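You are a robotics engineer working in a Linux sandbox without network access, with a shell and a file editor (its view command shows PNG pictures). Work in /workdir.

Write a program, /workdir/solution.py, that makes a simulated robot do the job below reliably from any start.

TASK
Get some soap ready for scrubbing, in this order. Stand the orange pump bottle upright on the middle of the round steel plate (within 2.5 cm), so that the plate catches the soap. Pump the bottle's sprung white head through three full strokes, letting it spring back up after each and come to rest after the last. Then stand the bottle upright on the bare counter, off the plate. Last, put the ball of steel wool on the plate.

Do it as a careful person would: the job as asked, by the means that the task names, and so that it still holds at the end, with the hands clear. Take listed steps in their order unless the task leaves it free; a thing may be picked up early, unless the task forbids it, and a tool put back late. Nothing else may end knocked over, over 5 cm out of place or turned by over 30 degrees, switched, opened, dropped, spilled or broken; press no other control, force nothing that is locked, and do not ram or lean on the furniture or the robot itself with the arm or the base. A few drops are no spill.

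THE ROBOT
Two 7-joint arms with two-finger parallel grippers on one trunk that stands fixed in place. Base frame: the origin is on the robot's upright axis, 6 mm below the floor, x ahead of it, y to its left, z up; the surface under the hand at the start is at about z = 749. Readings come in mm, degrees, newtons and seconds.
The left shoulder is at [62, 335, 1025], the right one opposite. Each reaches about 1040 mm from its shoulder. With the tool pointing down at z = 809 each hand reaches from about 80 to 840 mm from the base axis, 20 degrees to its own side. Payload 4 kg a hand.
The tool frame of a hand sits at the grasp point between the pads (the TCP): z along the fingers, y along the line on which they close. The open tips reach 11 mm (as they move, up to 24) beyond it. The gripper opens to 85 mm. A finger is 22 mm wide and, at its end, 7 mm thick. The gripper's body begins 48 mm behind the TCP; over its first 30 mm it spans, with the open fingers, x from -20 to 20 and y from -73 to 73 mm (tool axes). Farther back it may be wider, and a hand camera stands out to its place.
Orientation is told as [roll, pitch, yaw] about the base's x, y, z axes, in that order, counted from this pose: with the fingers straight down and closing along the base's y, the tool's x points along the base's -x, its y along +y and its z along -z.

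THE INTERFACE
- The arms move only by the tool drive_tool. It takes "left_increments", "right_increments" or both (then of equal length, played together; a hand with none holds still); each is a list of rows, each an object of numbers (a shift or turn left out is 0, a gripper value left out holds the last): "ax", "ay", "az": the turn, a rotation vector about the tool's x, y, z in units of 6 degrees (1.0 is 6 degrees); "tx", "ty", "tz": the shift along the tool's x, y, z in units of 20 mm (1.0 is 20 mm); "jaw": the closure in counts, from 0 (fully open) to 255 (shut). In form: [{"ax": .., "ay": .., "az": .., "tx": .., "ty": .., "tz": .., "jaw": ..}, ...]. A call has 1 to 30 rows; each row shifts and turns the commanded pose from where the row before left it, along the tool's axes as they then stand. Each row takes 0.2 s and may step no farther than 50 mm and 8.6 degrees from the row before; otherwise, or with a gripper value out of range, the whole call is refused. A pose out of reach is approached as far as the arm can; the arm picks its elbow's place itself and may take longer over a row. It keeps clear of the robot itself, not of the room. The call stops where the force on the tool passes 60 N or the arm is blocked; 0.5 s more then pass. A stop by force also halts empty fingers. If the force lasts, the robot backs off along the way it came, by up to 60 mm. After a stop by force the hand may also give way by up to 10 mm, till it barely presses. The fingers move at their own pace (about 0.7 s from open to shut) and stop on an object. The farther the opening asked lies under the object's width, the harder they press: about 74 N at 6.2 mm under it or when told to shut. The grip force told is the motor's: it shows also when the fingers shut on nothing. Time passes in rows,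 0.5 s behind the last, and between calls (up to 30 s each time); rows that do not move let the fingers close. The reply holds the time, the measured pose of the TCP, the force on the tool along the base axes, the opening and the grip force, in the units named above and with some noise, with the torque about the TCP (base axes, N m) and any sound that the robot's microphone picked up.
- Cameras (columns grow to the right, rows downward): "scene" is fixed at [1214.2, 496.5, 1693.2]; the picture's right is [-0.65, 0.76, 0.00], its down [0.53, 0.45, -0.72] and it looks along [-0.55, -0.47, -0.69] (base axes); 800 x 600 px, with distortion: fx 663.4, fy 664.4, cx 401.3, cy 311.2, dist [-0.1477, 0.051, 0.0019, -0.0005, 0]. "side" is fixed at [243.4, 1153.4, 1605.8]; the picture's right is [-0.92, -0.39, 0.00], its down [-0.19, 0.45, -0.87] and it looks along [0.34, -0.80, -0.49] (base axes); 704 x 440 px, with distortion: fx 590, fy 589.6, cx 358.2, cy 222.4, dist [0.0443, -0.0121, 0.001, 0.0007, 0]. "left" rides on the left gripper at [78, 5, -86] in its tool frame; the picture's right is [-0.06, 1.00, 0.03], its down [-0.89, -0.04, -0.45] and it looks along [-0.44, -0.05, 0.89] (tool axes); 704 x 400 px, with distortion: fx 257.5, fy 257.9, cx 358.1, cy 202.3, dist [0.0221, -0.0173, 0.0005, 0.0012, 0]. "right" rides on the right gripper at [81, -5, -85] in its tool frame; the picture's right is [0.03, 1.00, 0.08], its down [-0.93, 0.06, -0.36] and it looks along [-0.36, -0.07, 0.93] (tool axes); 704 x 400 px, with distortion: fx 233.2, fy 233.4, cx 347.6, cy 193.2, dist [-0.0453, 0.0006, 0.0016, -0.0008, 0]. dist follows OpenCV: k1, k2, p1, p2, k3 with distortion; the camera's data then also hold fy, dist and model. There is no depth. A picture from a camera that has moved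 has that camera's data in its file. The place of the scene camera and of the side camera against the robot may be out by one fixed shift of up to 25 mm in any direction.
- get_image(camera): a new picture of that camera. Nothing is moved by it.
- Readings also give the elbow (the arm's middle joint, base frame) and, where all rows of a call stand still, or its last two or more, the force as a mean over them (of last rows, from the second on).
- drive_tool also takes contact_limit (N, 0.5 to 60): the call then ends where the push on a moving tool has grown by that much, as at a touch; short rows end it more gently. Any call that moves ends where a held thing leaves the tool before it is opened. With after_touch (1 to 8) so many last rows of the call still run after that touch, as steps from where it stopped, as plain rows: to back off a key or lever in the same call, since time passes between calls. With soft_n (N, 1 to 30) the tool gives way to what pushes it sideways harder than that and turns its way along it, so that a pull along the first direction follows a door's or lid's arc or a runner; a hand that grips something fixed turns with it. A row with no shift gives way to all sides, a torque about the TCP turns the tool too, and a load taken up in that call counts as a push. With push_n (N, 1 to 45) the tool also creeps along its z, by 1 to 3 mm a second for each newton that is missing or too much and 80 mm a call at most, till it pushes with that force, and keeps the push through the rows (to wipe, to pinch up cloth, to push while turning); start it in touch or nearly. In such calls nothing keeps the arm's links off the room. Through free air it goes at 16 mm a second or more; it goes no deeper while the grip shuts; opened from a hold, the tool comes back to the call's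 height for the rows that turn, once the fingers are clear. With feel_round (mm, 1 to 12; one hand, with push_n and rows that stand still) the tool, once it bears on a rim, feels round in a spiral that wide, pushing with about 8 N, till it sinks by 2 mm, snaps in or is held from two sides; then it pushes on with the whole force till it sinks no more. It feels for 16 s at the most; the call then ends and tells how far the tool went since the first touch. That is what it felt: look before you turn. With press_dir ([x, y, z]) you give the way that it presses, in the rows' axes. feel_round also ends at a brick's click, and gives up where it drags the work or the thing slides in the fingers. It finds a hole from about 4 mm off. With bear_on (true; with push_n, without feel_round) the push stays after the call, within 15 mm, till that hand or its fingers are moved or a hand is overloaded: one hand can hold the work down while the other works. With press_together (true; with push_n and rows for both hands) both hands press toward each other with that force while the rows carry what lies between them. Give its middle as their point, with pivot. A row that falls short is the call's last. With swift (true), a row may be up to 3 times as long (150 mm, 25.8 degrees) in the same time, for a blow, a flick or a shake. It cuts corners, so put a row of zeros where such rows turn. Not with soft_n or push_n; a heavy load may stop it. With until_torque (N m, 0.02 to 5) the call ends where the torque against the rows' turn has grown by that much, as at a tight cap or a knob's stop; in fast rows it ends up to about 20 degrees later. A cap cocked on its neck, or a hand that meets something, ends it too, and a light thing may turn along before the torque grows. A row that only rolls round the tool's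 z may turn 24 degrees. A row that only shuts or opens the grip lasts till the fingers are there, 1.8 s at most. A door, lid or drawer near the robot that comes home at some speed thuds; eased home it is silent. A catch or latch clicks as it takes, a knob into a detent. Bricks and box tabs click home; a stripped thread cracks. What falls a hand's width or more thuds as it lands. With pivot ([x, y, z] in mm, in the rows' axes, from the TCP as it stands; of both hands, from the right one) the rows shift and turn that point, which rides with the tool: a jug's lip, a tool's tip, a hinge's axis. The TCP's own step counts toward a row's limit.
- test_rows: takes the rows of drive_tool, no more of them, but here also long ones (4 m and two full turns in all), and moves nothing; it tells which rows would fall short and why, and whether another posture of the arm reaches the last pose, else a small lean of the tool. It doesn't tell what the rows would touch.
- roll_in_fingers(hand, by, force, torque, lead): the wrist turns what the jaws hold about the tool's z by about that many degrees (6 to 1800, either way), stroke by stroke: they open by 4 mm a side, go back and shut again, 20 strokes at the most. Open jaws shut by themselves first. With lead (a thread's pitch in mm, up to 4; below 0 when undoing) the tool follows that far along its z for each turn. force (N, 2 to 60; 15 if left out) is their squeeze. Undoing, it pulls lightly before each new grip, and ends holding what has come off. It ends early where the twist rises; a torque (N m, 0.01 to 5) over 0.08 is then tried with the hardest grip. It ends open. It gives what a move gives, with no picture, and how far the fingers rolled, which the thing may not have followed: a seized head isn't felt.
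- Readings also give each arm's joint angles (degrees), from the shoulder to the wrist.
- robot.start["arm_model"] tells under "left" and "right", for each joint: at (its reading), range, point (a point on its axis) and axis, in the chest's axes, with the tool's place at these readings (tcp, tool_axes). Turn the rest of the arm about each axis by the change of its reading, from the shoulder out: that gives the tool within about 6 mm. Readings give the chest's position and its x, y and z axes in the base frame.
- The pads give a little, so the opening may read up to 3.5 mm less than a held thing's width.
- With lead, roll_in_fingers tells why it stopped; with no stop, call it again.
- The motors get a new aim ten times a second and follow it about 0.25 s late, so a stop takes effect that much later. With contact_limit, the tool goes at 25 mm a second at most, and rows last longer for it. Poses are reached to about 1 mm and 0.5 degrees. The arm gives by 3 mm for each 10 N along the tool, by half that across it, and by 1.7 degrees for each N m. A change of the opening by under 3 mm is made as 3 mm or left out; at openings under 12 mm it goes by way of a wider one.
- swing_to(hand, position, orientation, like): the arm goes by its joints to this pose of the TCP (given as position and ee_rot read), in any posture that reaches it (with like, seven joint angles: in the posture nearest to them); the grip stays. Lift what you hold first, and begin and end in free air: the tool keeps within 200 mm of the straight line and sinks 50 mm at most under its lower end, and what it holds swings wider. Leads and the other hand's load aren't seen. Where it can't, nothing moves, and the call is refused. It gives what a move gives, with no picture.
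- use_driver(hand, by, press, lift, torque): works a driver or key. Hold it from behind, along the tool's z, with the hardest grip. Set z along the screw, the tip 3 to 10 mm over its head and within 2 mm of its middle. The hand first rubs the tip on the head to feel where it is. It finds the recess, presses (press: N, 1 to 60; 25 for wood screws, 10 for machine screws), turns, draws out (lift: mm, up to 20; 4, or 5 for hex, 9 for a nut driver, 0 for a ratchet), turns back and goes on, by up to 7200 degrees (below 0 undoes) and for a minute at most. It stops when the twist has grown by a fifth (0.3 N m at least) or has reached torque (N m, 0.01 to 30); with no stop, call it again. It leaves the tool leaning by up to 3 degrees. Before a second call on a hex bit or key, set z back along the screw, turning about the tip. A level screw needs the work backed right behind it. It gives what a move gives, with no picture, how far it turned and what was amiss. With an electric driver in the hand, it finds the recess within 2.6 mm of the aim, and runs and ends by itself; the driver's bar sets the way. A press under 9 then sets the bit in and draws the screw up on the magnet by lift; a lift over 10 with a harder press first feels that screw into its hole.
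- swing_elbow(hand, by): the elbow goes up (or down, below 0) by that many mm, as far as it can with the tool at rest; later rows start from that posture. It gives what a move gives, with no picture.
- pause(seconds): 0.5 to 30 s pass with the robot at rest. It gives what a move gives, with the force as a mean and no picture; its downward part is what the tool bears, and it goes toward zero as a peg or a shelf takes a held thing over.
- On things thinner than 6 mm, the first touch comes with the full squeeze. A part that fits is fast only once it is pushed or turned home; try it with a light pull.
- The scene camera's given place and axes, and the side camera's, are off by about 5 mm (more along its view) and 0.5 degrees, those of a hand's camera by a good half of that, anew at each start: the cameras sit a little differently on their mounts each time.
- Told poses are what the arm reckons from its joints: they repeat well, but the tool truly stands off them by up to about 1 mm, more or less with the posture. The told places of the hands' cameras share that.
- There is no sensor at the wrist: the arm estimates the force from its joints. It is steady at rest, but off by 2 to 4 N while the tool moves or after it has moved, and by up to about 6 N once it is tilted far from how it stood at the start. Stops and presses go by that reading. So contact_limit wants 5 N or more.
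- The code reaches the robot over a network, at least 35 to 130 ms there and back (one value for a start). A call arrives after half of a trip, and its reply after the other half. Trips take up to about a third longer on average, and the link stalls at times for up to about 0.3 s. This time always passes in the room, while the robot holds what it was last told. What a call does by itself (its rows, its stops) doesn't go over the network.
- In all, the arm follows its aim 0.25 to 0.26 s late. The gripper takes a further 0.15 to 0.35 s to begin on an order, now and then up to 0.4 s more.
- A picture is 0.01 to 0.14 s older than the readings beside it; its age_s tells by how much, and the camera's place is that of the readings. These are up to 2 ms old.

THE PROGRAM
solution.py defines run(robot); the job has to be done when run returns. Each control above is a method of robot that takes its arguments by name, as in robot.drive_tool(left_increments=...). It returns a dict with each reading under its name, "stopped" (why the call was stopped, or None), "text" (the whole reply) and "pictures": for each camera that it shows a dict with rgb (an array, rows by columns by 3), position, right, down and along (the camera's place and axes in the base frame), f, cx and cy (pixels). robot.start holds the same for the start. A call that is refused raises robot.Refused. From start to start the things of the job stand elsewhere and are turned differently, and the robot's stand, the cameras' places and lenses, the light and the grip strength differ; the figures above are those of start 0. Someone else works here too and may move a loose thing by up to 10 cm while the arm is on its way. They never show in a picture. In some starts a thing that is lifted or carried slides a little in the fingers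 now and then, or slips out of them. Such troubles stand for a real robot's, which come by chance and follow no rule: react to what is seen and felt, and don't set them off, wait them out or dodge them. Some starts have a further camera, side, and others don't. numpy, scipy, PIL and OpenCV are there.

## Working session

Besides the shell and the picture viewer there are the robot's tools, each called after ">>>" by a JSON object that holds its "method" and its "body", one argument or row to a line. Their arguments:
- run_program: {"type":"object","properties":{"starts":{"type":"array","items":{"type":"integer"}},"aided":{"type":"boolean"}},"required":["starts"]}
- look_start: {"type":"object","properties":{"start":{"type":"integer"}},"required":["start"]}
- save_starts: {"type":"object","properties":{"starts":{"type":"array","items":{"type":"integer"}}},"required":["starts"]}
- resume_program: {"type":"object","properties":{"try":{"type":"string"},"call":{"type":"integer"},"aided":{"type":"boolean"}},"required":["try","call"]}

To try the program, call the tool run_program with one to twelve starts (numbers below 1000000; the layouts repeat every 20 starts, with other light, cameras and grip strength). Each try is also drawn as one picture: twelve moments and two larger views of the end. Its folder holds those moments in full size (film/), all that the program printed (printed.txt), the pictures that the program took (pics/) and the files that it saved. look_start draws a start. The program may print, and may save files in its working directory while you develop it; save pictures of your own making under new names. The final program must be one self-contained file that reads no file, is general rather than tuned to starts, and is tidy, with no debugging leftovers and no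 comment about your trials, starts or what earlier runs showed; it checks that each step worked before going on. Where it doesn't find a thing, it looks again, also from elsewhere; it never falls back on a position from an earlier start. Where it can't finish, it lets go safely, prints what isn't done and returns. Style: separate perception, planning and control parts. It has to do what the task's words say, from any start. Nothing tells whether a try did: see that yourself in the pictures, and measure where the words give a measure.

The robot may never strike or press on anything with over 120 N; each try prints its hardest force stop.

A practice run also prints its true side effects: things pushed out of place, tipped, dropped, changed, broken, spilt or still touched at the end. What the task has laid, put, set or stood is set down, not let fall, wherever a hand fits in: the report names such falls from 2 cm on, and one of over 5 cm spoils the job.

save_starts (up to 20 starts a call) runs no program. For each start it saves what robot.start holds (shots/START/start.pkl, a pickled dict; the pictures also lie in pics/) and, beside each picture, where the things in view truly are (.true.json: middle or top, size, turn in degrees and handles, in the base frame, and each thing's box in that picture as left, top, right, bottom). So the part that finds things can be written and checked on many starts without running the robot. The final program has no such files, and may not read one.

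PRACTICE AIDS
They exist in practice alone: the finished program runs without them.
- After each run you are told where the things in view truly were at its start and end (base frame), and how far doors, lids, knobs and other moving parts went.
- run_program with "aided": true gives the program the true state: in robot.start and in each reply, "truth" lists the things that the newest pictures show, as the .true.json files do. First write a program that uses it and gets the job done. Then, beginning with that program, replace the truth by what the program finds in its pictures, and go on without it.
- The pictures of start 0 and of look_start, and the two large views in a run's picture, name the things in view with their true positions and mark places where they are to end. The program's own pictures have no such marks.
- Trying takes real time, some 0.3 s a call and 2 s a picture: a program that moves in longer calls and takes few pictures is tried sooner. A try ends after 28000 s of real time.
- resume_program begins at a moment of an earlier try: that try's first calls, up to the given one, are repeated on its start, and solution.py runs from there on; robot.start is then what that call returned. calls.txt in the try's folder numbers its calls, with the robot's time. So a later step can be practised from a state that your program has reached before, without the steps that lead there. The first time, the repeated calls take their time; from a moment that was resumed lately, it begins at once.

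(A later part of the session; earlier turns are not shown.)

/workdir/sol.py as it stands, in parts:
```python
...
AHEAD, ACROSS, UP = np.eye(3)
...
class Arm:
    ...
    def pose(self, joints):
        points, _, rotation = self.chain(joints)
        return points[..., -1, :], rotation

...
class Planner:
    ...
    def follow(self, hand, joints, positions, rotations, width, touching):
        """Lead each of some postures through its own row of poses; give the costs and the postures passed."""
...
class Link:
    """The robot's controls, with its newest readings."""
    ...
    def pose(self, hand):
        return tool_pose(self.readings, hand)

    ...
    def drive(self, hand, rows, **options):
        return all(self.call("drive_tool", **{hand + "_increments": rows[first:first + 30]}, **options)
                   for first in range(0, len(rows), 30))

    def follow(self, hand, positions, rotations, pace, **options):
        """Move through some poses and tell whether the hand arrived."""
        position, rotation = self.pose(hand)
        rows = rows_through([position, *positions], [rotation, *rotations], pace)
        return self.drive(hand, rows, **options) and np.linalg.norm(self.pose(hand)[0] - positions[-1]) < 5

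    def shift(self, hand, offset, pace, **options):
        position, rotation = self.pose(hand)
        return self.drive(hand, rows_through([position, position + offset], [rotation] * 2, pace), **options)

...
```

>>> {"method": "resume_program", "body": {
  "try": "018_start8",
  "call": 87,
  "aided": true
}}

```text
start 8: the program ran to its end; ended at 228 s after 12 calls; force stops 1, the hardest at 66 N; side effects: the hand isn't clear of hand wash pump; picture: runs/020_start8/film.png
truly, at the start (base frame, mm): hand wash bottle middle [375.0, -242.0, 824.0], turned 107.0 degrees; steel side plate middle [732.0, -179.0, 769.0], turned 109.0 degrees; hand wash pump middle [395.0, -235.0, 916.0], slid to -0.0 (shut 0.0, open 15.0); utility counter top [775.0, -15.0, 762.0], turned 133.0 degrees; steel scourer middle [699.0, 87.0, 779.0]; yard door bolt middle [301.0, -507.0, 1030.0], slid to 0.0 (shut 0.0, open 48.0); lantern charging cradle plug middle [613.0, -466.0, 933.0], turned -137.0 degrees; lantern charger wall switch middle [665.0, -410.0, 937.0], turned to -11.0 degrees (shut -11.0, open 11.0); lantern charging cradle middle [539.0, -290.0, 777.0], turned -137.0 degrees; lantern charging cradle cord middle [593.0, -430.0, 805.0]
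truly, at the end (base frame, mm): hand wash bottle middle [821.0, -140.0, 828.0], turned 111.0 degrees; steel side plate middle [820.0, -143.0, 769.0], turned 108.0 degrees; hand wash pump middle [841.0, -132.0, 919.0], slid to -0.0 (shut 0.0, open 15.0); utility counter top [775.0, -15.0, 762.0], turned 133.0 degrees; steel scourer middle [699.0, 87.0, 779.0]; washing powder box middle [916.0, 35.0, 876.0], turned -136.0 degrees; lantern charger wall switch middle [665.0, -410.0, 937.0], turned to -11.0 degrees (shut -11.0, open 11.0); checked towel middle [565.0, 582.0, 1049.0], its own corners [[670.0, 493.0, 920.0], [490.0, 683.0, 908.0], [461.0, 668.0, 921.0], [645.0, 484.0, 911.0]], 9% lying open; lantern charging cradle middle [539.0, -290.0, 777.0], turned -137.0 degrees; lantern charging cradle plug middle [613.0, -466.0, 933.0], turned -137.0 degrees; lantern charging cradle cord middle [593.0, -430.0, 805.0]; clothes peg middle [971.0, 202.0, 771.0], turned -179.0 degrees; clothes peg middle [965.0, 224.0, 771.0], turned -179.0 degrees
truly, parts that move: hand wash pump slides from 0 (shut) to 15 (open) mm: -0 at the start, -0 to 13.7 on the way, -0 at the end; yard door bolt slides from 0 (shut) to 48 (open) mm: 0 at the start, 0 to 0 on the way, 0 at the end; lantern charger wall switch turns from -11 (shut) to 11 (open) degrees: -11 at the start, -11 to -11 on the way, -11 at the end
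down 199.8 [818.1, -143.6, 938.9] [-5.6, -1.0, 29.5] 13.7 [815.0, -140.0, 828.0] 
dip 20 202.8 [818.3, -143.5, 939.2] [-5.8, -0.3, 29.4] 13.3 [816.0, -140.0, 828.0] 
  up 206.6 [816.1, -143.7, 953.8] [1.0, -0.3, -0.3] -0.0 [816.0, -140.0, 828.0] 
down 209.5 [818.4, -142.9, 940.1] [-6.1, 0.0, 28.8] 12.6 [817.0, -140.0, 828.0] 
dip 30 213.7 [818.5, -142.9, 940.0] [-3.9, -1.1, 28.1] 12.4 [818.0, -140.0, 828.0] 
  up 217.3 [816.7, -143.8, 953.3] [1.3, 1.1, -0.4] -0.0 [817.0, -140.0, 828.0] 
down 220.3 [818.1, -143.2, 939.9] [-7.4, -1.9, 29.4] 12.9 [819.0, -140.0, 828.0] 
dip 45 223.0 [825.0, -145.9, 953.5] [-0.7, -0.4, 7.8] -0.0 [821.0, -140.0, 828.0] stopped in row 11 (right hand): the force on the tool passed its limit at 66 N (the readin
  up 227.7 [816.6, -143.4, 953.1] [0.2, -0.7, 0.5] -0.0 [821.0, -140.0, 828.0]
```

```bash
cd /workdir; cp sol.py solution.py && cat >> solution.py <<'EOF'

def run(robot):
    L = Link(robot); h = 'right'; p0, R = L.pose(h); d = (-UP @ R).tolist()
    def show(tag):
        r = L.readings; T = {t['name']: t for t in r.get('truth') or []}
        print(tag, r['t'], r[h + '_position'], r[h + '_force'], r.get(h + '_mean force'), T.get('hand wash pump', {}).get('now'), T.get('hand wash bottle', {}).get('centre'), (r.get('stopped') or '')[:130])
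    def back():
        L.shift(h, 60 * UP, 6); L.follow(h, [p0 + 10 * UP], [R], 6); L.follow(h, [p0], [R], 6)
    L.drive(h, [{}] * 15, push_n=45, press_dir=d, bear_on=True); show('bear45'); back()
    L.drive(h, [{}] * 15, push_n=40, press_dir=d); show('A40'); back()
    L.drive(h, [{}] * 25, push_n=45, press_dir=d); show('A45 long'); back()
    L.shift(h, -80 * UP, 3, contact_limit=45); show('limit45'); back()
    L.shift(h, -45 * UP, 4); show('down')
    for _ in range(6):
        ok = L.shift(h, -4 * UP, 4, contact_limit=20); show('step with limit')
        if not ok: break
    back()
EOF
```

```text
(no output)
```

>>> {"method": "resume_program", "body": {
  "try": "018_start8",
  "call": 87,
  "aided": true
}}

```text
start 8: the program ran to its end; ended at 249 s after 22 calls; force stops 0; side effects: the hand isn't clear of hand wash pump; picture: runs/021_start8/film.png
truly, at the start (base frame, mm): hand wash bottle middle [375.0, -242.0, 824.0], turned 107.0 degrees; steel side plate middle [732.0, -179.0, 769.0], turned 109.0 degrees; hand wash pump middle [395.0, -235.0, 916.0], slid to -0.0 (shut 0.0, open 15.0); utility counter top [775.0, -15.0, 762.0], turned 133.0 degrees; steel scourer middle [699.0, 87.0, 779.0]; yard door bolt middle [301.0, -507.0, 1030.0], slid to 0.0 (shut 0.0, open 48.0); lantern charging cradle plug middle [613.0, -466.0, 933.0], turned -137.0 degrees; lantern charger wall switch middle [665.0, -410.0, 937.0], turned to -11.0 degrees (shut -11.0, open 11.0); lantern charging cradle middle [539.0, -290.0, 777.0], turned -137.0 degrees; lantern charging cradle cord middle [593.0, -430.0, 805.0]
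truly, at the end (base frame, mm): hand wash bottle middle [826.0, -139.0, 828.0], turned 110.0 degrees; steel side plate middle [820.0, -143.0, 769.0], turned 108.0 degrees; hand wash pump middle [845.0, -131.0, 919.0], slid to -0.0 (shut 0.0, open 15.0); utility counter top [775.0, -15.0, 762.0], turned 133.0 degrees; steel scourer middle [699.0, 87.0, 779.0]; washing powder box middle [916.0, 35.0, 876.0], turned -136.0 degrees; lantern charger wall switch middle [665.0, -410.0, 937.0], turned to -11.0 degrees (shut -11.0, open 11.0); checked towel middle [565.0, 582.0, 1049.0], its own corners [[670.0, 493.0, 920.0], [490.0, 683.0, 908.0], [461.0, 668.0, 921.0], [645.0, 484.0, 911.0]], 9% lying open; lantern charging cradle middle [539.0, -290.0, 777.0], turned -137.0 degrees; lantern charging cradle plug middle [613.0, -466.0, 933.0], turned -137.0 degrees; lantern charging cradle cord middle [593.0, -430.0, 805.0]; clothes peg middle [971.0, 202.0, 771.0], turned -179.0 degrees; clothes peg middle [965.0, 224.0, 771.0], turned -179.0 degrees
truly, parts that move: hand wash pump slides from 0 (shut) to 15 (open) mm: -0 at the start, -0 to 14.1 on the way, -0 at the end; yard door bolt slides from 0 (shut) to 48 (open) mm: 0 at the start, 0 to 0 on the way, 0 at the end; lantern charger wall switch turns from -11 (shut) to 11 (open) degrees: -11 at the start, -11 to -11 on the way, -11 at the end
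bear45 200.9 [823.3, -145.2, 951.5] [-3.4, -1.4, 13.9] [-5.76, -1.05, 29.45] 1.1 [817.0, -140.0, 828.0] stopped in row 15 (right hand): the arm was blocked; the commanded pose is now the measured one
A40 210.4 [820.7, -144.6, 953.8] [-0.2, -0.1, 6.3] [-5.34, -1.58, 26.22] -0.0 [818.0, -140.0, 828.0] stopped in row 15 (right hand): the arm was blocked; the commanded pose is now the measured one
A45 long 222.0 [821.8, -144.8, 954.1] [0.6, 0.2, 7.4] [-6.9, -1.59, 35.08] -0.0 [821.0, -140.0, 828.0] stopped in row 25 (right hand): the arm was blocked; the commanded pose is now the measured one
limit45 232.6 [822.2, -144.5, 949.7] [0.1, -1.7, 11.9] [-6.9, -1.59, 35.08] 3.3 [824.0, -139.0, 828.0] stopped in row 24 (right hand): the force on the tool changed by as much as was asked; the commanded pose now lies on the row's li
down 241.1 [817.2, -143.4, 939.5] [-7.2, -1.7, 29.4] [-6.9, -1.59, 35.08] 12.8 [824.0, -139.0, 828.0] 
step with limit 241.9 [817.6, -143.4, 938.2] [-8.3, -2.4, 31.4] [-6.9, -1.59, 35.08] 14.1 [825.0, -139.0, 828.0] 
step with limit 243.2 [818.7, -144.9, 948.0] [-2.6, 0.6, 12.3] [-6.9, -1.59, 35.08] 4.1 [826.0, -139.0, 828.0] stopped in row 1 (right hand): the arm was blocked; the commanded pose is now the measured one
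```

```bash
cd /workdir && for r in 15 16; do n=$(grep -n "lower -> False" runs/018_start$r/log.txt | head -1 | cut -d: -f1); sed -n "$((n-12)),$((n+14))p" runs/018_start$r/log.txt | grep -v "track\|holds" | cut -c1-150; echo; done; grep -E "bottle" runs/018_start2/log.txt | sed -n 8,16p | cut -c1-140
```

```text
186 v25   drv r 3 [659.5, 88.3, 820.7] [0.3, -0.1, 2.3] 20.0 87.0 -0.0 0
186 v25 carry [714.8 -75.2 660.3] turn 0 cost 1.1 (0.1s)
191 v25   drv r 21 [713.7, -74.2, 858.1] [-0.7, 1.1, -0.1] 20.5 86.8 -0.0 9
191 v26 find_held_bottle bottle [720.1 -56.7 698.5] 63 err [ 0.1  6.3 12.5] 1 slid [ 5.3 18.2 -3.2] tilt 7.0 (0.0s)
192 v26   drv r 2 [717.7, -77.1, 859.5] [0.3, -0.1, -1.8] 20.5 87.1 -0.0 2
194 v26   drv r 7 [716.9, -76.4, 830.3] [0.2, -0.4, 3.8] 20.5 86.7 -0.0 2
196 v26   drv r 7 [716.9, -76.5, 830.3] [0.4, 0.4, 3.3] 20.5 86.9 -0.0 2
196 v26 STOPPED drive_tool stopped in row 7 (right hand): the force on the tool changed by as much as was asked; the commanded pose now l
196 v26 lower -> False (0.0s)
196 v26 carry [ 736.3 -152.8  660.3] turn 0 cost 0.5 (0.1s)
198 v26   drv r 9 [737.9, -154.6, 859.5] [0.6, 0.7, -0.1] 20.5 86.8 -0.0 2
198 v27 find_held_bottle bottle [ 735.1 -153.7  689.8] 63 err [-3.9  0.3  0.8] 1 slid [-1.3 -0.6 -9. ] tilt 1.0 (0.0s)
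199 v27   drv r 1 [739.2, -155.1, 860.4] [1.5, 1.1, 0.3] 20.5 86.6 -0.0 3
200 v27   drv r 5 [739.2, -155.6, 837.6] [1.4, 0.2, 1.2] 20.5 86.5 -0.0 3
202 v27   drv r 7 [739.3, -155.6, 830.7] [1.4, 0.9, 2.9] 20.5 86.9 -0.0 3
202 v27 lower -> True (0.0s)
204 v27   drv r 3 [739.1, -156.5, 830.0] [0.0, 0.4, 1.7] 62.3 0.1 -0.0 0
206 v27   drv r 8 [736.3, -163.1, 924.8] [-1.0, 1.3, 0.8] 62.3 0.1 -0.0 0
206 v28 HOOK stale False wool [53.9 31.1  0. ]

199 v30   drv r 3 [740.9, -58.1, 925.1] [1.0, -0.6, 1.7] 20.1 23.7 -0.0 0
199 v30 carry [ 742.7 -227.2  769.1] turn 0 cost 1.1 (0.1s)
202 v30   drv r 15 [741.5, -226.4, 961.1] [0.9, 0.1, -1.5] 20.4 22.8 -0.0 7
202 v31 find_held_bottle bottle [ 752.8 -234.2  809.1] 149 err [ 3.8 -1.2 17.1] 0 slid [ 9.8 -6.6  0. ] tilt 4.0 (0.0s)
203 v31   drv r 1 [741.3, -224.8, 960.9] [0.4, -0.9, -0.7] 20.4 22.5 -0.0 3
205 v31   drv r 7 [741.6, -224.9, 935.9] [0.1, -1.1, 9.3] 20.4 22.5 0.9 3
207 v31   drv r 7 [742.4, -225.1, 935.6] [0.1, -1.9, 7.9] 20.4 23.0 0.8 2
207 v31 STOPPED drive_tool stopped in row 7 (right hand): the force on the tool changed by as much as was asked; the commanded pose now l
207 v31 lower -> False (0.0s)
207 v31 carry [ 550.6 -137.8  769.1] turn 0 cost 1.5 (0.1s)
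212 v31   drv r 20 [547.1, -136.7, 958.3] [2.3, 0.0, -1.4] 20.4 22.8 -0.0 2
212 v32 find_held_bottle bottle [ 547.9 -140.8  805.7] 149 err [ 0.9 -1.8 15.7] 0 slid [-0.2 -1.4  0. ] tilt 0.0 (0.0s)
213 v32   drv r 1 [550.6, -135.1, 958.6] [0.4, 0.8, -2.0] 20.4 22.6 -0.0 2
215 v32   drv r 6 [551.7, -134.7, 936.3] [0.7, 0.2, 1.9] 20.4 22.5 -0.0 1
215 v32 STOPPED drive_tool stopped in row 6 (right hand): the force on the tool changed by as much as was asked; the commanded pose now l
215 v32 lower -> False (0.0s)
217 v32   drv r 3 [550.6, -135.0, 935.9] [1.2, 0.7, 2.7] 61.5 0.1 -0.0 0
219 v32   drv r 8 [529.0, -121.5, 1027.9] [1.5, 1.6, -0.9] 61.5 0.1 -0.0 0
219 v33 HOOK stale False wool [-50.7  42.5   0. ]

90 v17 track bottle [ 683.6 -180.6  859.7] -69 err [-2.4  2.4  0.7] 0 q 91.0 (0.1s)
94 v18 track bottle [ 683.8 -180.8  859.7] -69 err [-2.2  2.2  0.7] 0 q 83.0 (0.1s)
109 v20 find_again bottle [ 693.1 -219.1  859.7] -68 err [-2.9  0.9  0.7] 3 q 94.0 (2.6s)
128 v21 track bottle [ 692.  -222.2  859.7] -70 err [-4.  -2.2  0.7] 1 q 57.0 (0.1s)
131 v22 track bottle [ 692.1 -222.6  859.7] -71 err [-3.9 -2.6  0.7] 0 q 51.0 (0.1s)
134 v23 track bottle [ 691.7 -220.5  859.7] -70 err [-4.3 -0.5  0.7] 1 q 53.0 (0.1s)
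142 v24 find_held_bottle bottle [665.9  68.2 900.7] -20 err [ 5.9 -4.8  2.7] 1 slid [ 8.8 -6.2 -2.9] tilt 4.0 (0.0s)
153 v25 track bottle [654.5  70.  863.7] -20 err [-0.5 -4.   0.7] 2 q 43.0 (0.1s)
166 v26 track bottle [654.1  73.4 863.7] -21 err [-0.9 -0.6  0.7] 1 q 84.0 (0.1s)
```

```bash
cd /workdir && wc -l src/*.py && cat src/0_head.py && cat src/8_job.py
```

```text
  327 src/0_head.py
  149 src/1_view.py
  141 src/2_bottle.py
  265 src/3_things.py
   90 src/5_arm.py
  278 src/6_plan.py
   71 src/7_link.py
  313 src/8_job.py
   65 src/debug.py
 1699 total
"""Pump soap onto a steel plate, put the bottle aside and lay the steel wool on the plate.

Perception turns pictures into a Scene, planning turns a Scene into collision-free arm motions,
and control carries them out and checks each step. Lengths are in mm, in the base frame.
The shapes below are nominal: each is multiplied by a scale that is measured in the pictures.
"""
import itertools
from contextlib import suppress
from dataclasses import dataclass, replace
from functools import cached_property

import cv2
import numpy as np
from scipy import ndimage
from scipy.optimize import minimize
from scipy.sparse.csgraph import dijkstra
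from scipy.spatial.transform import Rotation

HANDS = ("left", "right")
AHEAD, ACROSS, UP = np.eye(3)
TOOL_DOWN = np.diag([-1.0, 1.0, -1.0])
OPEN = 85.0

BOTTLE_HEIGHTS = (0.0, 5.0, 87.0, 109.0, 120.0)
BOTTLE_RADII = (29.0, 31.7, 31.7, 13.5, 13.5)
LABEL_HEIGHTS = (17.0, 70.0)
HEAD_BACK, HEAD_FRONT, HEAD_WIDTH = -9.5, 50.5, 20.5
HEAD_BOTTOM, HEAD_TOP, STROKE = 144.0, 154.0, 15.0
PLATE_RADIUS, PLATE_RIM, PLATE_FLOOR = 83.0, 14.3, 4.0
WOOL_RADIUS, WOOL_HEIGHT = 33.5, 32.0
CARTON_SIZE = (175.0, 90.0, 220.0)
COUNTER_SIZE = (1030.0, 431.0)
CLUTTER_HEIGHT, UNSEEN_HEIGHT = 48.0, 280.0

STROKES, ATTEMPTS, FRESH_STARTS = 3, 5, 3
STANDOFF, CARRY_HEIGHT, WOOL_SQUEEZE = 95.0, 40.0, 0.68
PRESS_STANDOFF, PRESS_GAP, PRESS_STEP, PRESS_LAG = 65.0, 12.0, 2.5, 36.0
TOUCH_FORCE, GUARD_FORCE, PRELOAD_FORCE, PRESS_FORCE = 6.0, 10.0, 20.0, 45.0


class Failure(Exception):
    """A step could not be done."""


def unit(vector):
    return vector / np.linalg.norm(vector, axis=-1, keepdims=True)


def turn(axis, degrees):
    return Rotation.from_rotvec(np.multiply.outer(np.radians(degrees), axis)).as_matrix()


def bearing(vector):
    return np.degrees(np.arctan2(vector[1], vector[0]))


def apart(a, b):
    """Distance between two places as seen from above."""
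    return np.linalg.norm(np.asarray(a)[..., :2] - np.asarray(b)[..., :2], axis=-1)


def tip_reach(width):
    """How far the finger tips stand beyond the TCP at an opening."""
    return np.sqrt(57.0 ** 2 - (width / 2 - 5.5) ** 2) - 33.0


def from_segment(points, start, end):
    """Distance of points from a line segment as seen from above."""
    along = (end - start) * (1, 1, 0)
    share = np.clip((points - start) @ along / (along @ along + 1e-9), 0, 1)
    return apart(points, start + share[..., None] * along)


def circle(radius, count):
    angles = np.linspace(0, 2 * np.pi, count, endpoint=False)
    return radius * np.c_[np.cos(angles), np.sin(angles), np.zeros(count)]


def plane_grid(middle, half_x, half_y, cell, yaw=0.0):
    """A level grid of points round a middle; columns run along the yaw's direction."""
    x, y = np.meshgrid(*(cell * np.arange(-(half // cell), half // cell + 1) for half in (half_x, half_y)))
    return middle + np.stack([x, y, np.zeros_like(x)], axis=-1) @ turn(UP, yaw).T


def outside(*excess):
    """Signed distance from a convex shape, given how far points lie beyond each pair of its faces."""
    excess = np.stack(np.broadcast_arrays(*excess))
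    return np.linalg.norm(np.maximum(excess, 0), axis=0) + np.minimum(excess.max(axis=0), 0)


def box_corners(low, high):
    return np.array(list(itertools.product(*zip(low, high))))


def box_distance(points, low, high):
    return outside(*np.moveaxis(np.maximum(np.asarray(low) - points, points - np.asarray(high)), -1, 0))


# ---------------------------------------------------------------------------------------------
# The things
# ---------------------------------------------------------------------------------------------

BOTTLE_RINGS = np.array([circle(radius, 24) + UP * height for height, radius in zip(BOTTLE_HEIGHTS, BOTTLE_RADII)])
LABEL_STRIPS = np.array([[circle(max(BOTTLE_RADII), 18)[side] + UP * height for side in (strip, strip + 1)
                          for height in LABEL_HEIGHTS] for strip in range(-3, 3)])
HEAD_BOX = (HEAD_BACK, -HEAD_WIDTH / 2, HEAD_BOTTOM), (HEAD_FRONT, HEAD_WIDTH / 2, HEAD_TOP)


@dataclass
class Bottle:
    """The pump bottle. Its own axes run toward the nozzle, across it and from the foot to the head."""
    foot: np.ndarray
    axes: np.ndarray
    scale: float
    girth: float

    @property
    def radius(self):
        return max(BOTTLE_RADII) * self.girth

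    @property
    def upright(self):
        return self.axes[2, 2] > np.cos(np.radians(7))

    @property
    def fallen(self):
        return abs(self.axes[2, 2]) < np.cos(np.radians(45))

    @property
    def yaw(self):
        """Where the nozzle of a standing bottle points, or the head of a fallen one."""
        return bearing(self.axes[:, 2 if self.fallen else 0])

    def moved(self, foot, change):
        return replace(self, foot=foot, axes=change @ self.axes)

    def swung(self, pivot, twist, shift):
        """The bottle turned about a pivot by a rotation vector in degrees, and shifted."""
        change = Rotation.from_rotvec(twist, degrees=True).as_matrix()
        return self.moved(pivot + shift + change @ (self.foot - pivot), change)

    def righting(self):
        """The rotation vector that stands it up."""
        return Rotation.align_vectors([UP], [self.axes[:, 2]])[0].as_rotvec()

    def point(self, local):
        return self.foot + self.scale * np.asarray(local, float) @ self.axes.T

    def solids(self, eye):
        """Convex pieces from back to front, each with the number of its colour: body, head or label."""
        stretch = np.array([self.girth, self.girth, self.scale])
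        rings, seen_from = self.point(BOTTLE_RINGS * stretch / self.scale), (eye - self.foot) @ self.axes / stretch
        facing = LABEL_STRIPS.mean(axis=1)[:, :2] @ seen_from[:2] > max(BOTTLE_RADII) ** 2
        body = [(0, np.vstack(rings[:-1])), (0, np.vstack(rings[-2:]))]
        body += [(2, strip) for strip in self.point(LABEL_STRIPS[facing] * stretch / self.scale)]
        head = [(1, self.point(box_corners(*HEAD_BOX)))]
        return body + head if seen_from[2] > BOTTLE_HEIGHTS[-1] else head + body

    def extremes(self):
        rim = circle(self.radius / self.scale, 8)
        return self.point(np.r_[rim, rim + UP * BOTTLE_HEIGHTS[2], [(HEAD_FRONT, 0, HEAD_TOP)]])

    def distance(self, points):
        local = (points - self.foot) @ self.axes / self.scale
        height = local[..., 2]
        radius = self.girth / self.scale * np.interp(height, BOTTLE_HEIGHTS, BOTTLE_RADII)
        body = outside(apart(local, (0, 0)) - radius, np.maximum(-height, height - BOTTLE_HEIGHTS[-1]))
        return self.scale * np.minimum(body, box_distance(local, *HEAD_BOX))


@dataclass
class Disc:
    """A round thing that lies flat. Its profile lists shares of its height and of its radius there."""
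    foot: np.ndarray
    radius: float
    height: float
    yaw, profile = 0.0, ()

    def moved(self, foot, _):
        return replace(self, foot=foot)

    def righting(self):
        return np.zeros(3)

    def solids(self, _):
        return [(0, np.vstack([self.foot + circle(out * self.radius, 16) + up * self.height * UP for up, out in self.profile]))]

    def extremes(self):
        return self.foot + circle(self.radius, 8)

    def distance(self, points):
        height = points[..., 2] - self.foot[2]
        return outside(apart(points, self.foot) - self.radius, np.maximum(-height, height - self.height))


class Wool(Disc):
    profile = ((0, 0.6), (0.2, 0.9), (0.5, 1), (0.8, 0.9), (1, 0.6))


class Plate(Disc):
    profile = ((0, 0.8), (1, 1))

    def distance(self, points):
        hollow = np.minimum(0.8 * self.radius - apart(points, self.foot), points[..., 2] - self.foot[2] - PLATE_FLOOR)
        return np.maximum(super().distance(points), hollow)


@dataclass
class Carton:
    foot: np.ndarray
    yaw: float
    size: np.ndarray

    def solids(self, _):
        return [(0, self.foot + box_corners((-0.5, -0.5, 0), (0.5, 0.5, 1)) * self.size @ turn(UP, self.yaw).T)]

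    def distance(self, points):
        local = (points - self.foot) @ turn(UP, self.yaw)
        return box_distance(local, self.size * (-0.5, -0.5, 0), self.size * (0.5, 0.5, 1))


@dataclass
class Counter:
    """The counter top. Its own x runs to the right along the wall and its own y toward the wall."""
    middle: np.ndarray
    yaw: float
    length: float
    depth: float

    def to_local(self, points):
        return (points - self.middle) @ turn(UP, self.yaw)

    def to_base(self, local):
        return self.middle + np.asarray(local, float) @ turn(UP, self.yaw).T

    def grid(self, cell, margin=0):
        return plane_grid(self.middle, self.length / 2 + margin, self.depth / 2 + margin, cell, self.yaw)

    def inset(self, points):
        """How far points lie inside the counter's outline."""
        local = np.abs(self.to_local(points))
        return np.minimum(self.length / 2 - local[..., 0], self.depth / 2 - local[..., 1])

    def distance(self, points):
        return outside(-self.inset(points), points[..., 2] - self.middle[2])

    def room_distance(self, points):
        """Distance from the wall and its sockets, and from the unsurveyed room beside the counter."""
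        x, y, z = np.moveaxis(self.to_local(points), -1, 0)
        wall = self.depth / 2 - y
        sockets = outside(wall - 35, 0.28 * self.length - x, z - 0.5 * self.depth)
        beyond_right = outside(0.53 * self.length - x, 0.14 * (0.6 * self.length - x) - y)
        before_left = outside(x + 0.22 * self.length, y + 0.68 * self.depth)
        return np.min([wall, sockets, beyond_right, before_left, x + self.length / 2], axis=0)


@dataclass
class Clutter:
    """Whatever else lies on the counter, as a map of the distance from it."""
    counter: Counter
    cell: float
    gaps: np.ndarray

    def gap(self, points):
        x, y, _ = np.moveaxis(np.rint(self.counter.to_local(points) / self.cell).astype(int), -1, 0)
        rows, columns = self.gaps.shape
        return self.gaps[np.clip(y + rows // 2, 0, rows - 1), np.clip(x + columns // 2, 0, columns - 1)]

    def distance(self, points):
        return outside(self.gap(points), points[..., 2] - self.counter.middle[2] - CLUTTER_HEIGHT)


@dataclass
class Scene:
    counter: Counter
    bottle: Bottle
    plate: Disc = None
    wool: Disc = None
    carton: Carton = None
    clutter: Clutter = None

    def distance(self, points, without=()):
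        """Distance from all that is known, but for the things named."""
        things = [thing for name, thing in vars(self).items() if thing is not None and name not in without]
        distances = [thing.distance(points) for thing in things] + [self.counter.room_distance(points)]
        if self.clutter is None:
            distances.append(self.counter.distance(points - UP * UNSEEN_HEIGHT))
        return np.min(distances, axis=0)

    def lift(self, height):
        """Correct the height of the counter and of all that is on it."""
        self.counter.middle = self.counter.middle + height * UP
        for thing in filter(None, (self.bottle, self.plate, self.wool, self.carton)):
            thing.foot = thing.foot + height * UP

    def on_plate(self, place):
        return self.plate is not None and apart(place, self.plate.foot) < self.plate.radius

    def resting(self, place):
        """Where a thing's foot comes to rest at a place: on the plate's floor or on the counter."""
        return np.r_[place[:2], self.counter.middle[2] + PLATE_FLOOR * self.on_plate(place)]

    def bottle_centred(self):
        return self.bottle.upright and apart(self.bottle.foot, self.plate.foot) < 16

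    def has_room(self, place):
        """Whether the bottle fits on bare counter at a place."""
        return min(self.distance(place + 5 * UP, ("bottle", "counter")), self.counter.inset(place)) > self.bottle.radius

    def bottle_aside(self):
        return self.bottle.upright and self.has_room(self.bottle.foot)

    def wool_on_plate(self):
        return apart(self.wool.foot, self.plate.foot) < 0.9 * self.plate.radius - self.wool.radius


def displacement(before, after):
    """How far a thing has moved, a turn counting by the way that it makes 20 mm from its axis."""
    return max(apart(before.foot, after.foot), 40 * abs(np.sin(np.radians(after.yaw - before.yaw) / 2)))


def carried(thing, position, rotation, new_position, new_rotation):
    """A held thing after the tool has gone from one pose to another."""
    change = new_rotation @ rotation.T
    return thing.moved(new_position + change @ (thing.foot - position), change)


class Job:
    """The steps of the job. Each one looks at its result and is repeated until that is right."""

    def __init__(self, robot):
        self.link = Link(robot)
        self.arms = {hand: Arm(hand, robot.start) for hand in HANDS}
        self.views = [View(camera, picture, robot.start) for camera, picture in robot.start["pictures"].items()]
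        self.scene = None
        self.held = None
        self.strokes = 0

    def planner(self):
        return Planner(self.arms, self.scene, {hand: self.link.joints(hand) for hand in HANDS},
                       {hand: self.link.width(hand) for hand in HANDS})

    def swing(self, hand, path):
        """Follow postures in short swings, or by rows where the robot finds no swing."""
        arm = self.arms[hand]
        for start, end in zip(path, path[1:]):
            pieces = int(np.abs((end - start) / (1, 1, 1, 1, 1.5, 1.5, 3)).max() / 0.9) + 1
            for joints in np.linspace(start, end, pieces + 1)[1:]:
                try:
                    arrived = self.link.swing(hand, *arm.pose(joints), joints)
                except self.link.robot.Refused:
                    arrived = self.link.follow(hand, *arm.pose(np.linspace(self.link.joints(hand), joints, 9)[1:]), 30)
                if not arrived:
                    raise Failure(f"the {hand} arm was held up on its way")

    def go_to(self, reach):
        self.swing(other_hand(reach.hand), self.planner().make_way(reach))
        self.swing(reach.hand, self.planner().path(reach.hand, reach.joints))

    def withdraw(self, hand, distance=STANDOFF):
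        self.link.shift(hand, -distance * self.link.pose(hand)[1][:, 2], 12)

    def look_at(self, place, distance):
        reach = self.planner().viewpoint(place, distance)
        self.go_to(reach)
        return self.link.view(reach.hand)

    def look_along_counter(self, shares):
        counter = self.scene.counter
        return [self.look_at(counter.to_base((share * counter.length, 0, 0)), 1.2 * counter.depth) for share in shares]

    def get_bearings(self):
        """Find the bottle and the counter before the arms go anywhere; at most the wrists turn to see more."""
        height = min(self.link.pose(hand)[0][2] for hand in HANDS)
        for attempt in range(4):
            for hand in HANDS:
                joints = self.link.joints(hand)
                if attempt:
                    self.swing(hand, [joints, np.r_[joints[:6], joints[6] - np.copysign(0.8, joints[6])]])
                self.link.set_jaws(hand, 0)
                self.views.append(self.link.view(hand))
            self.scene = first_sight(self.views, height - 560, height - 120)
            if self.scene is not None:
                return
        raise Failure("the bottle and the counter are not to be seen")

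    def survey(self):
        self.get_bearings()
        for shares in ((0.3, 0.0, -0.3), (-0.15, 0.15), (0.42, -0.42)):
            self.views += self.look_along_counter(shares)
            self.scene = survey_scene(self.views, self.scene)
            if self.scene.plate is not None and self.scene.wool is not None:
                return
        raise Failure("the plate or the steel wool is not to be seen")

    def review(self, views):
        """Update the places of the job's things from some views and name those that were found."""
        found = []
        for name in ("bottle", "plate", "wool"):
            thing = find_again(views, self.scene, name)
            if thing is not None:
                setattr(self.scene, name, thing)
                found.append(name)
        return found

    def feel_counter(self):
        """Touch the counter lightly, as the cameras give its height only roughly, and see that the place was bare."""
        for _ in range(2):
            reach = self.planner().probe()
            self.link.set_jaws(reach.hand, 0)
            self.go_to(reach)
            near = self.link.follow(reach.hand, [reach.position + 16 * UP], [reach.rotation], 5, contact_limit=GUARD_FORCE)
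            touched = near and not self.link.shift(reach.hand, -32 * UP, 1.2, contact_limit=TOUCH_FORCE)
            error = (self.link.pose(reach.hand)[0] - reach.position)[2]
            self.withdraw(reach.hand, PRESS_STANDOFF)
            self.review(self.look_along_counter((0.15, -0.2)))
            tips = reach.position + tip_reach(0) * reach.rotation[:, 2]
            if touched and abs(error) < 13 and self.scene.distance(tips, ("counter",)) > 10:
                self.scene.lift(error)
                return

    def glance(self, name, view):
        """Update a thing's place from one view and tell whether it was seen."""
        thing = track(view, self.scene, name)
        if thing is not None:
            setattr(self.scene, name, thing)
        return thing is not None

    def search(self, name):
        """Find a thing anew: from either side of its last place, and then from all along the counter."""
        counter, views = self.scene.counter, []
        last = np.clip(counter.to_local(getattr(self.scene, name).foot)[0] / counter.length, -0.25, 0.25)
        for shares in ((last + 0.12, last - 0.12), (-0.35, 0.0, 0.4)):
            views += self.look_along_counter(shares)
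            if name in self.review(views):
                return
        raise Failure(f"the {name} is not to be seen on the counter")

    def locate(self, name, view):
        """Make sure of a thing's place: a view that shows it where it should be will do, else it is searched for."""
        expected = getattr(self.scene, name)
        if not (self.glance(name, view) and displacement(expected, getattr(self.scene, name)) < 20):
            self.search(name)

    def approach(self, name, plan, stops):
        """Bring a hand to a thing, looking at each stop on the way, and begin anew if the thing has moved."""
        for _ in range(ATTEMPTS):
            planned, reach = getattr(self.scene, name), plan(self.planner())
            self.go_to(reach)
            self.link.set_jaws(reach.hand, reach.opening)
            for back in stops:
                aimed = getattr(self.scene, name)
                aim = reach.moved(planned, aimed)
                arrived = self.link.follow(aim.hand, [aim.position - back * aim.rotation[:, 2]], [aim.rotation], 5,
                                           contact_limit=GUARD_FORCE)
                seen = self.glance(name, self.link.view(aim.hand))
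                found = getattr(self.scene, name)
                if not (arrived and seen and displacement(planned, found) < 25 and displacement(aimed, found) < 9 + back / 6):
                    break
            else:
                return aim
            self.withdraw(aim.hand, stops[0] + (self.link.pose(aim.hand)[0] - aim.position) @ aim.rotation[:, 2])
            self.search(name)
        raise Failure(f"the hand does not get to the {name}")

    def holds(self):
        grip = self.held
        return self.link.squeeze(grip.hand) > 1.5 and abs(self.link.width(grip.hand) - grip.span) < 6

    def take(self, name, goals):
        """Grip a thing so that it can be carried to one of the goals; tell whether it is held."""
        grip = self.approach(name, lambda planner: planner.pick(name, goals(planner)), (STANDOFF, 48, 0))
        self.link.set_jaws(grip.hand, 0 if name == "bottle" else grip.span)
        self.held = grip
        return self.holds()

    def bring(self, name, goals):
        """Bring the held thing over one of some goals and return that goal."""
        hand, thing = self.held.hand, getattr(self.scene, name)
        position, rotation = self.link.pose(hand)
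        route = self.planner().carry(name, replace(self.held, position=position, rotation=rotation), goals)
        positions, rotations = route.poses(position - thing.foot, rotation)
        self.link.follow(hand, positions[1:-1], rotations[1:-1], 14)
        setattr(self.scene, name, carried(thing, position, rotation, *self.link.pose(hand)))
        return route.feet[-1]

    def carry(self, name, goals, wary):
        """Set the held thing down at one of the goals and tell whether it got there.

        A last look checks the goal. Where that does not show the plate, a wary hand puts the thing back.
        """
        scene, hand, met_early = self.scene, self.held.hand, False
        origin = scene.resting(getattr(scene, name).foot)
        for _ in range(ATTEMPTS):
            goal = self.bring(name, goals(self.planner()))
            if not self.holds():
                return False
            view, for_plate = self.link.view(hand), scene.on_plate(goal)
            if name == "bottle":
                scene.bottle = find_held_bottle(view, scene.bottle, *self.link.pose(hand))
            if not self.glance("plate", view) and for_plate and wary:
                self.lower(name, self.bring(name, [(origin, 0.0)]))
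                return False
            if for_plate:
                goal = scene.resting(scene.plate.foot)
            else:
                self.glance("wool", view)
            if apart(goal, getattr(scene, name).foot) < 25 and (for_plate or scene.has_room(goal)):
                if self.lower(name, goal) or met_early:
                    return True
                met_early = True
        raise Failure(f"the {name} does not get to its place")

    def lower(self, name, goal):
        """Right the held thing, lower it onto a goal and tell whether it came all the way down."""
        hand, thing = self.held.hand, getattr(self.scene, name)
        position, rotation = self.link.pose(hand)
        righting, height = Rotation.from_rotvec(thing.righting()).as_matrix(), thing.foot[2] - goal[2]
        self.link.follow(hand, [goal + height * UP + righting @ (position - thing.foot)], [righting @ rotation], 8)
        if self.link.shift(hand, (7 - height) * UP, 5, contact_limit=GUARD_FORCE):
            self.link.shift(hand, -8 * UP, 1.2, contact_limit=TOUCH_FORCE)
        setattr(self.scene, name, carried(thing, position, rotation, *self.link.pose(hand)))
        return getattr(self.scene, name).foot[2] - goal[2] < 7

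    def let_go(self):
        grip, self.held = self.held, None
        self.link.set_jaws(grip.hand, grip.opening)
        self.withdraw(grip.hand)

    def move(self, name, goals, done):
        """Take a thing to one of the goals, again and again until the scene looks as it should."""
        for attempt in range(ATTEMPTS):
            placed = self.take(name, goals) and self.carry(name, goals, wary=attempt == 0)
            hand = self.held.hand
            self.let_go()
            if placed:
                view = self.link.view(hand)
                self.locate(name, view)
                if self.scene.on_plate(getattr(self.scene, name).foot):
                    self.locate("plate", view)
            else:
                self.search(name)
            if done():
                return
        raise Failure(f"the {name} does not stay in its place")

    def stand_bottle_on_plate(self):
        self.move("bottle", Planner.plate_middle, self.scene.bottle_centred)

    def press(self, hand):
        """Push the head down step by step till it stops, let it spring back and tell whether that was a full stroke."""
        (start, rotation), length = self.link.pose(hand), STROKE * self.scene.bottle.scale
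        ordered, made, depths, touch = np.zeros(3), np.zeros(3), [-np.inf, 0.0], np.inf
        unloaded = self.link.upward_force(hand)
        while depths[-1] < PRESS_GAP + 2 * length:
            step = np.r_[np.clip(-0.7 * made[:2], -1.5, 1.5), -PRESS_STEP]
            if not self.link.shift(hand, step, 5):
                break
            ordered += step
            made = self.link.pose(hand)[0] - start
            depths.append(-made[2])
            force = self.link.upward_force(hand) - unloaded
            touch = min(touch, depths[-1]) if made[2] - ordered[2] > 1.5 else np.inf
            if depths[-1] - depths[-3] < 0.8 and (depths[-1] - touch > 0.7 * length or force > PRELOAD_FORCE):
                break
            if np.linalg.norm(made - ordered) > PRESS_LAG or force > PRESS_FORCE:
                self.link.drive(hand, [{}] * 10, push_n=PRESS_FORCE, press_dir=(-UP @ rotation).tolist())
                break
        self.link.shift(hand, -ordered, 6)
        self.link.follow(hand, [start], [rotation], 5)
        self.link.call("pause", seconds=2)
        return 0.5 * length < depths[-1] - PRESS_GAP < 2 * length

    def pump(self):
        for _ in range(ATTEMPTS):
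            if not self.scene.bottle_centred():
                self.stand_bottle_on_plate()
            aim = self.approach("bottle", Planner.press, (PRESS_STANDOFF, PRESS_GAP))
            aimed = self.scene.bottle
            while self.strokes < STROKES:
                view = self.link.view(aim.hand)
                self.glance("plate", view)
                in_place = self.glance("bottle", view) and displacement(aimed, self.scene.bottle) < 8
                if not (in_place and self.scene.bottle_centred() and self.press(aim.hand)):
                    break
                self.strokes += 1
            self.withdraw(aim.hand, PRESS_STANDOFF)
            if self.strokes == STROKES:
                return
            self.search("bottle")
        raise Failure(f"only {self.strokes} full strokes were made")

    def stand_bottle_aside(self):
        self.move("bottle", Planner.bare_places, self.scene.bottle_aside)

    def lay_wool_on_plate(self):
        self.move("wool", Planner.plate_middle, self.scene.wool_on_plate)

    def check_result(self):
        """Look at the bottle once more, as it was out of sight while the wool was fetched."""
        scene, placed = self.scene, self.scene.bottle
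        self.locate("bottle", self.look_at(placed.foot, scene.counter.depth))
        if scene.bottle.fallen or (displacement(placed, scene.bottle) > 20 and not scene.bottle_aside()):
            self.stand_bottle_aside()
            self.search("wool")
            if not scene.wool_on_plate():
                self.lay_wool_on_plate()

    def clear_hands(self):
        """Set down whatever is still held and draw both arms back."""
        if self.held is not None:
            self.link.shift(self.held.hand, -90 * UP, 2, contact_limit=TOUCH_FORCE)
            self.let_go()
        for hand in HANDS if self.scene is not None else ():
            self.swing(hand, self.planner().retreat(hand, self.link.joints(other_hand(hand))))


def run(robot):
    job = Job(robot)
    steps = [("find the things", job.survey),
             ("feel the counter's height", job.feel_counter),
             ("stand the bottle on the plate", job.stand_bottle_on_plate),
             ("pump three full strokes", job.pump),
             ("stand the bottle on the bare counter", job.stand_bottle_aside),
             ("put the steel wool on the plate", job.lay_wool_on_plate),
             ("check the result", job.check_result)]
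    for _ in range(FRESH_STARTS):
        try:
            while steps:
                steps[0][1]()
                print("Done:", steps.pop(0)[0])
        except Exception as reason:
            print(f"Could not {steps[0][0]}: {reason}")
        try:
            job.clear_hands()
        except Exception as reason:
            print(f"Could not draw the arms back: {reason}")
        if not steps:
            return
    print("Not done:", "; ".join(title for title, _ in steps))
```

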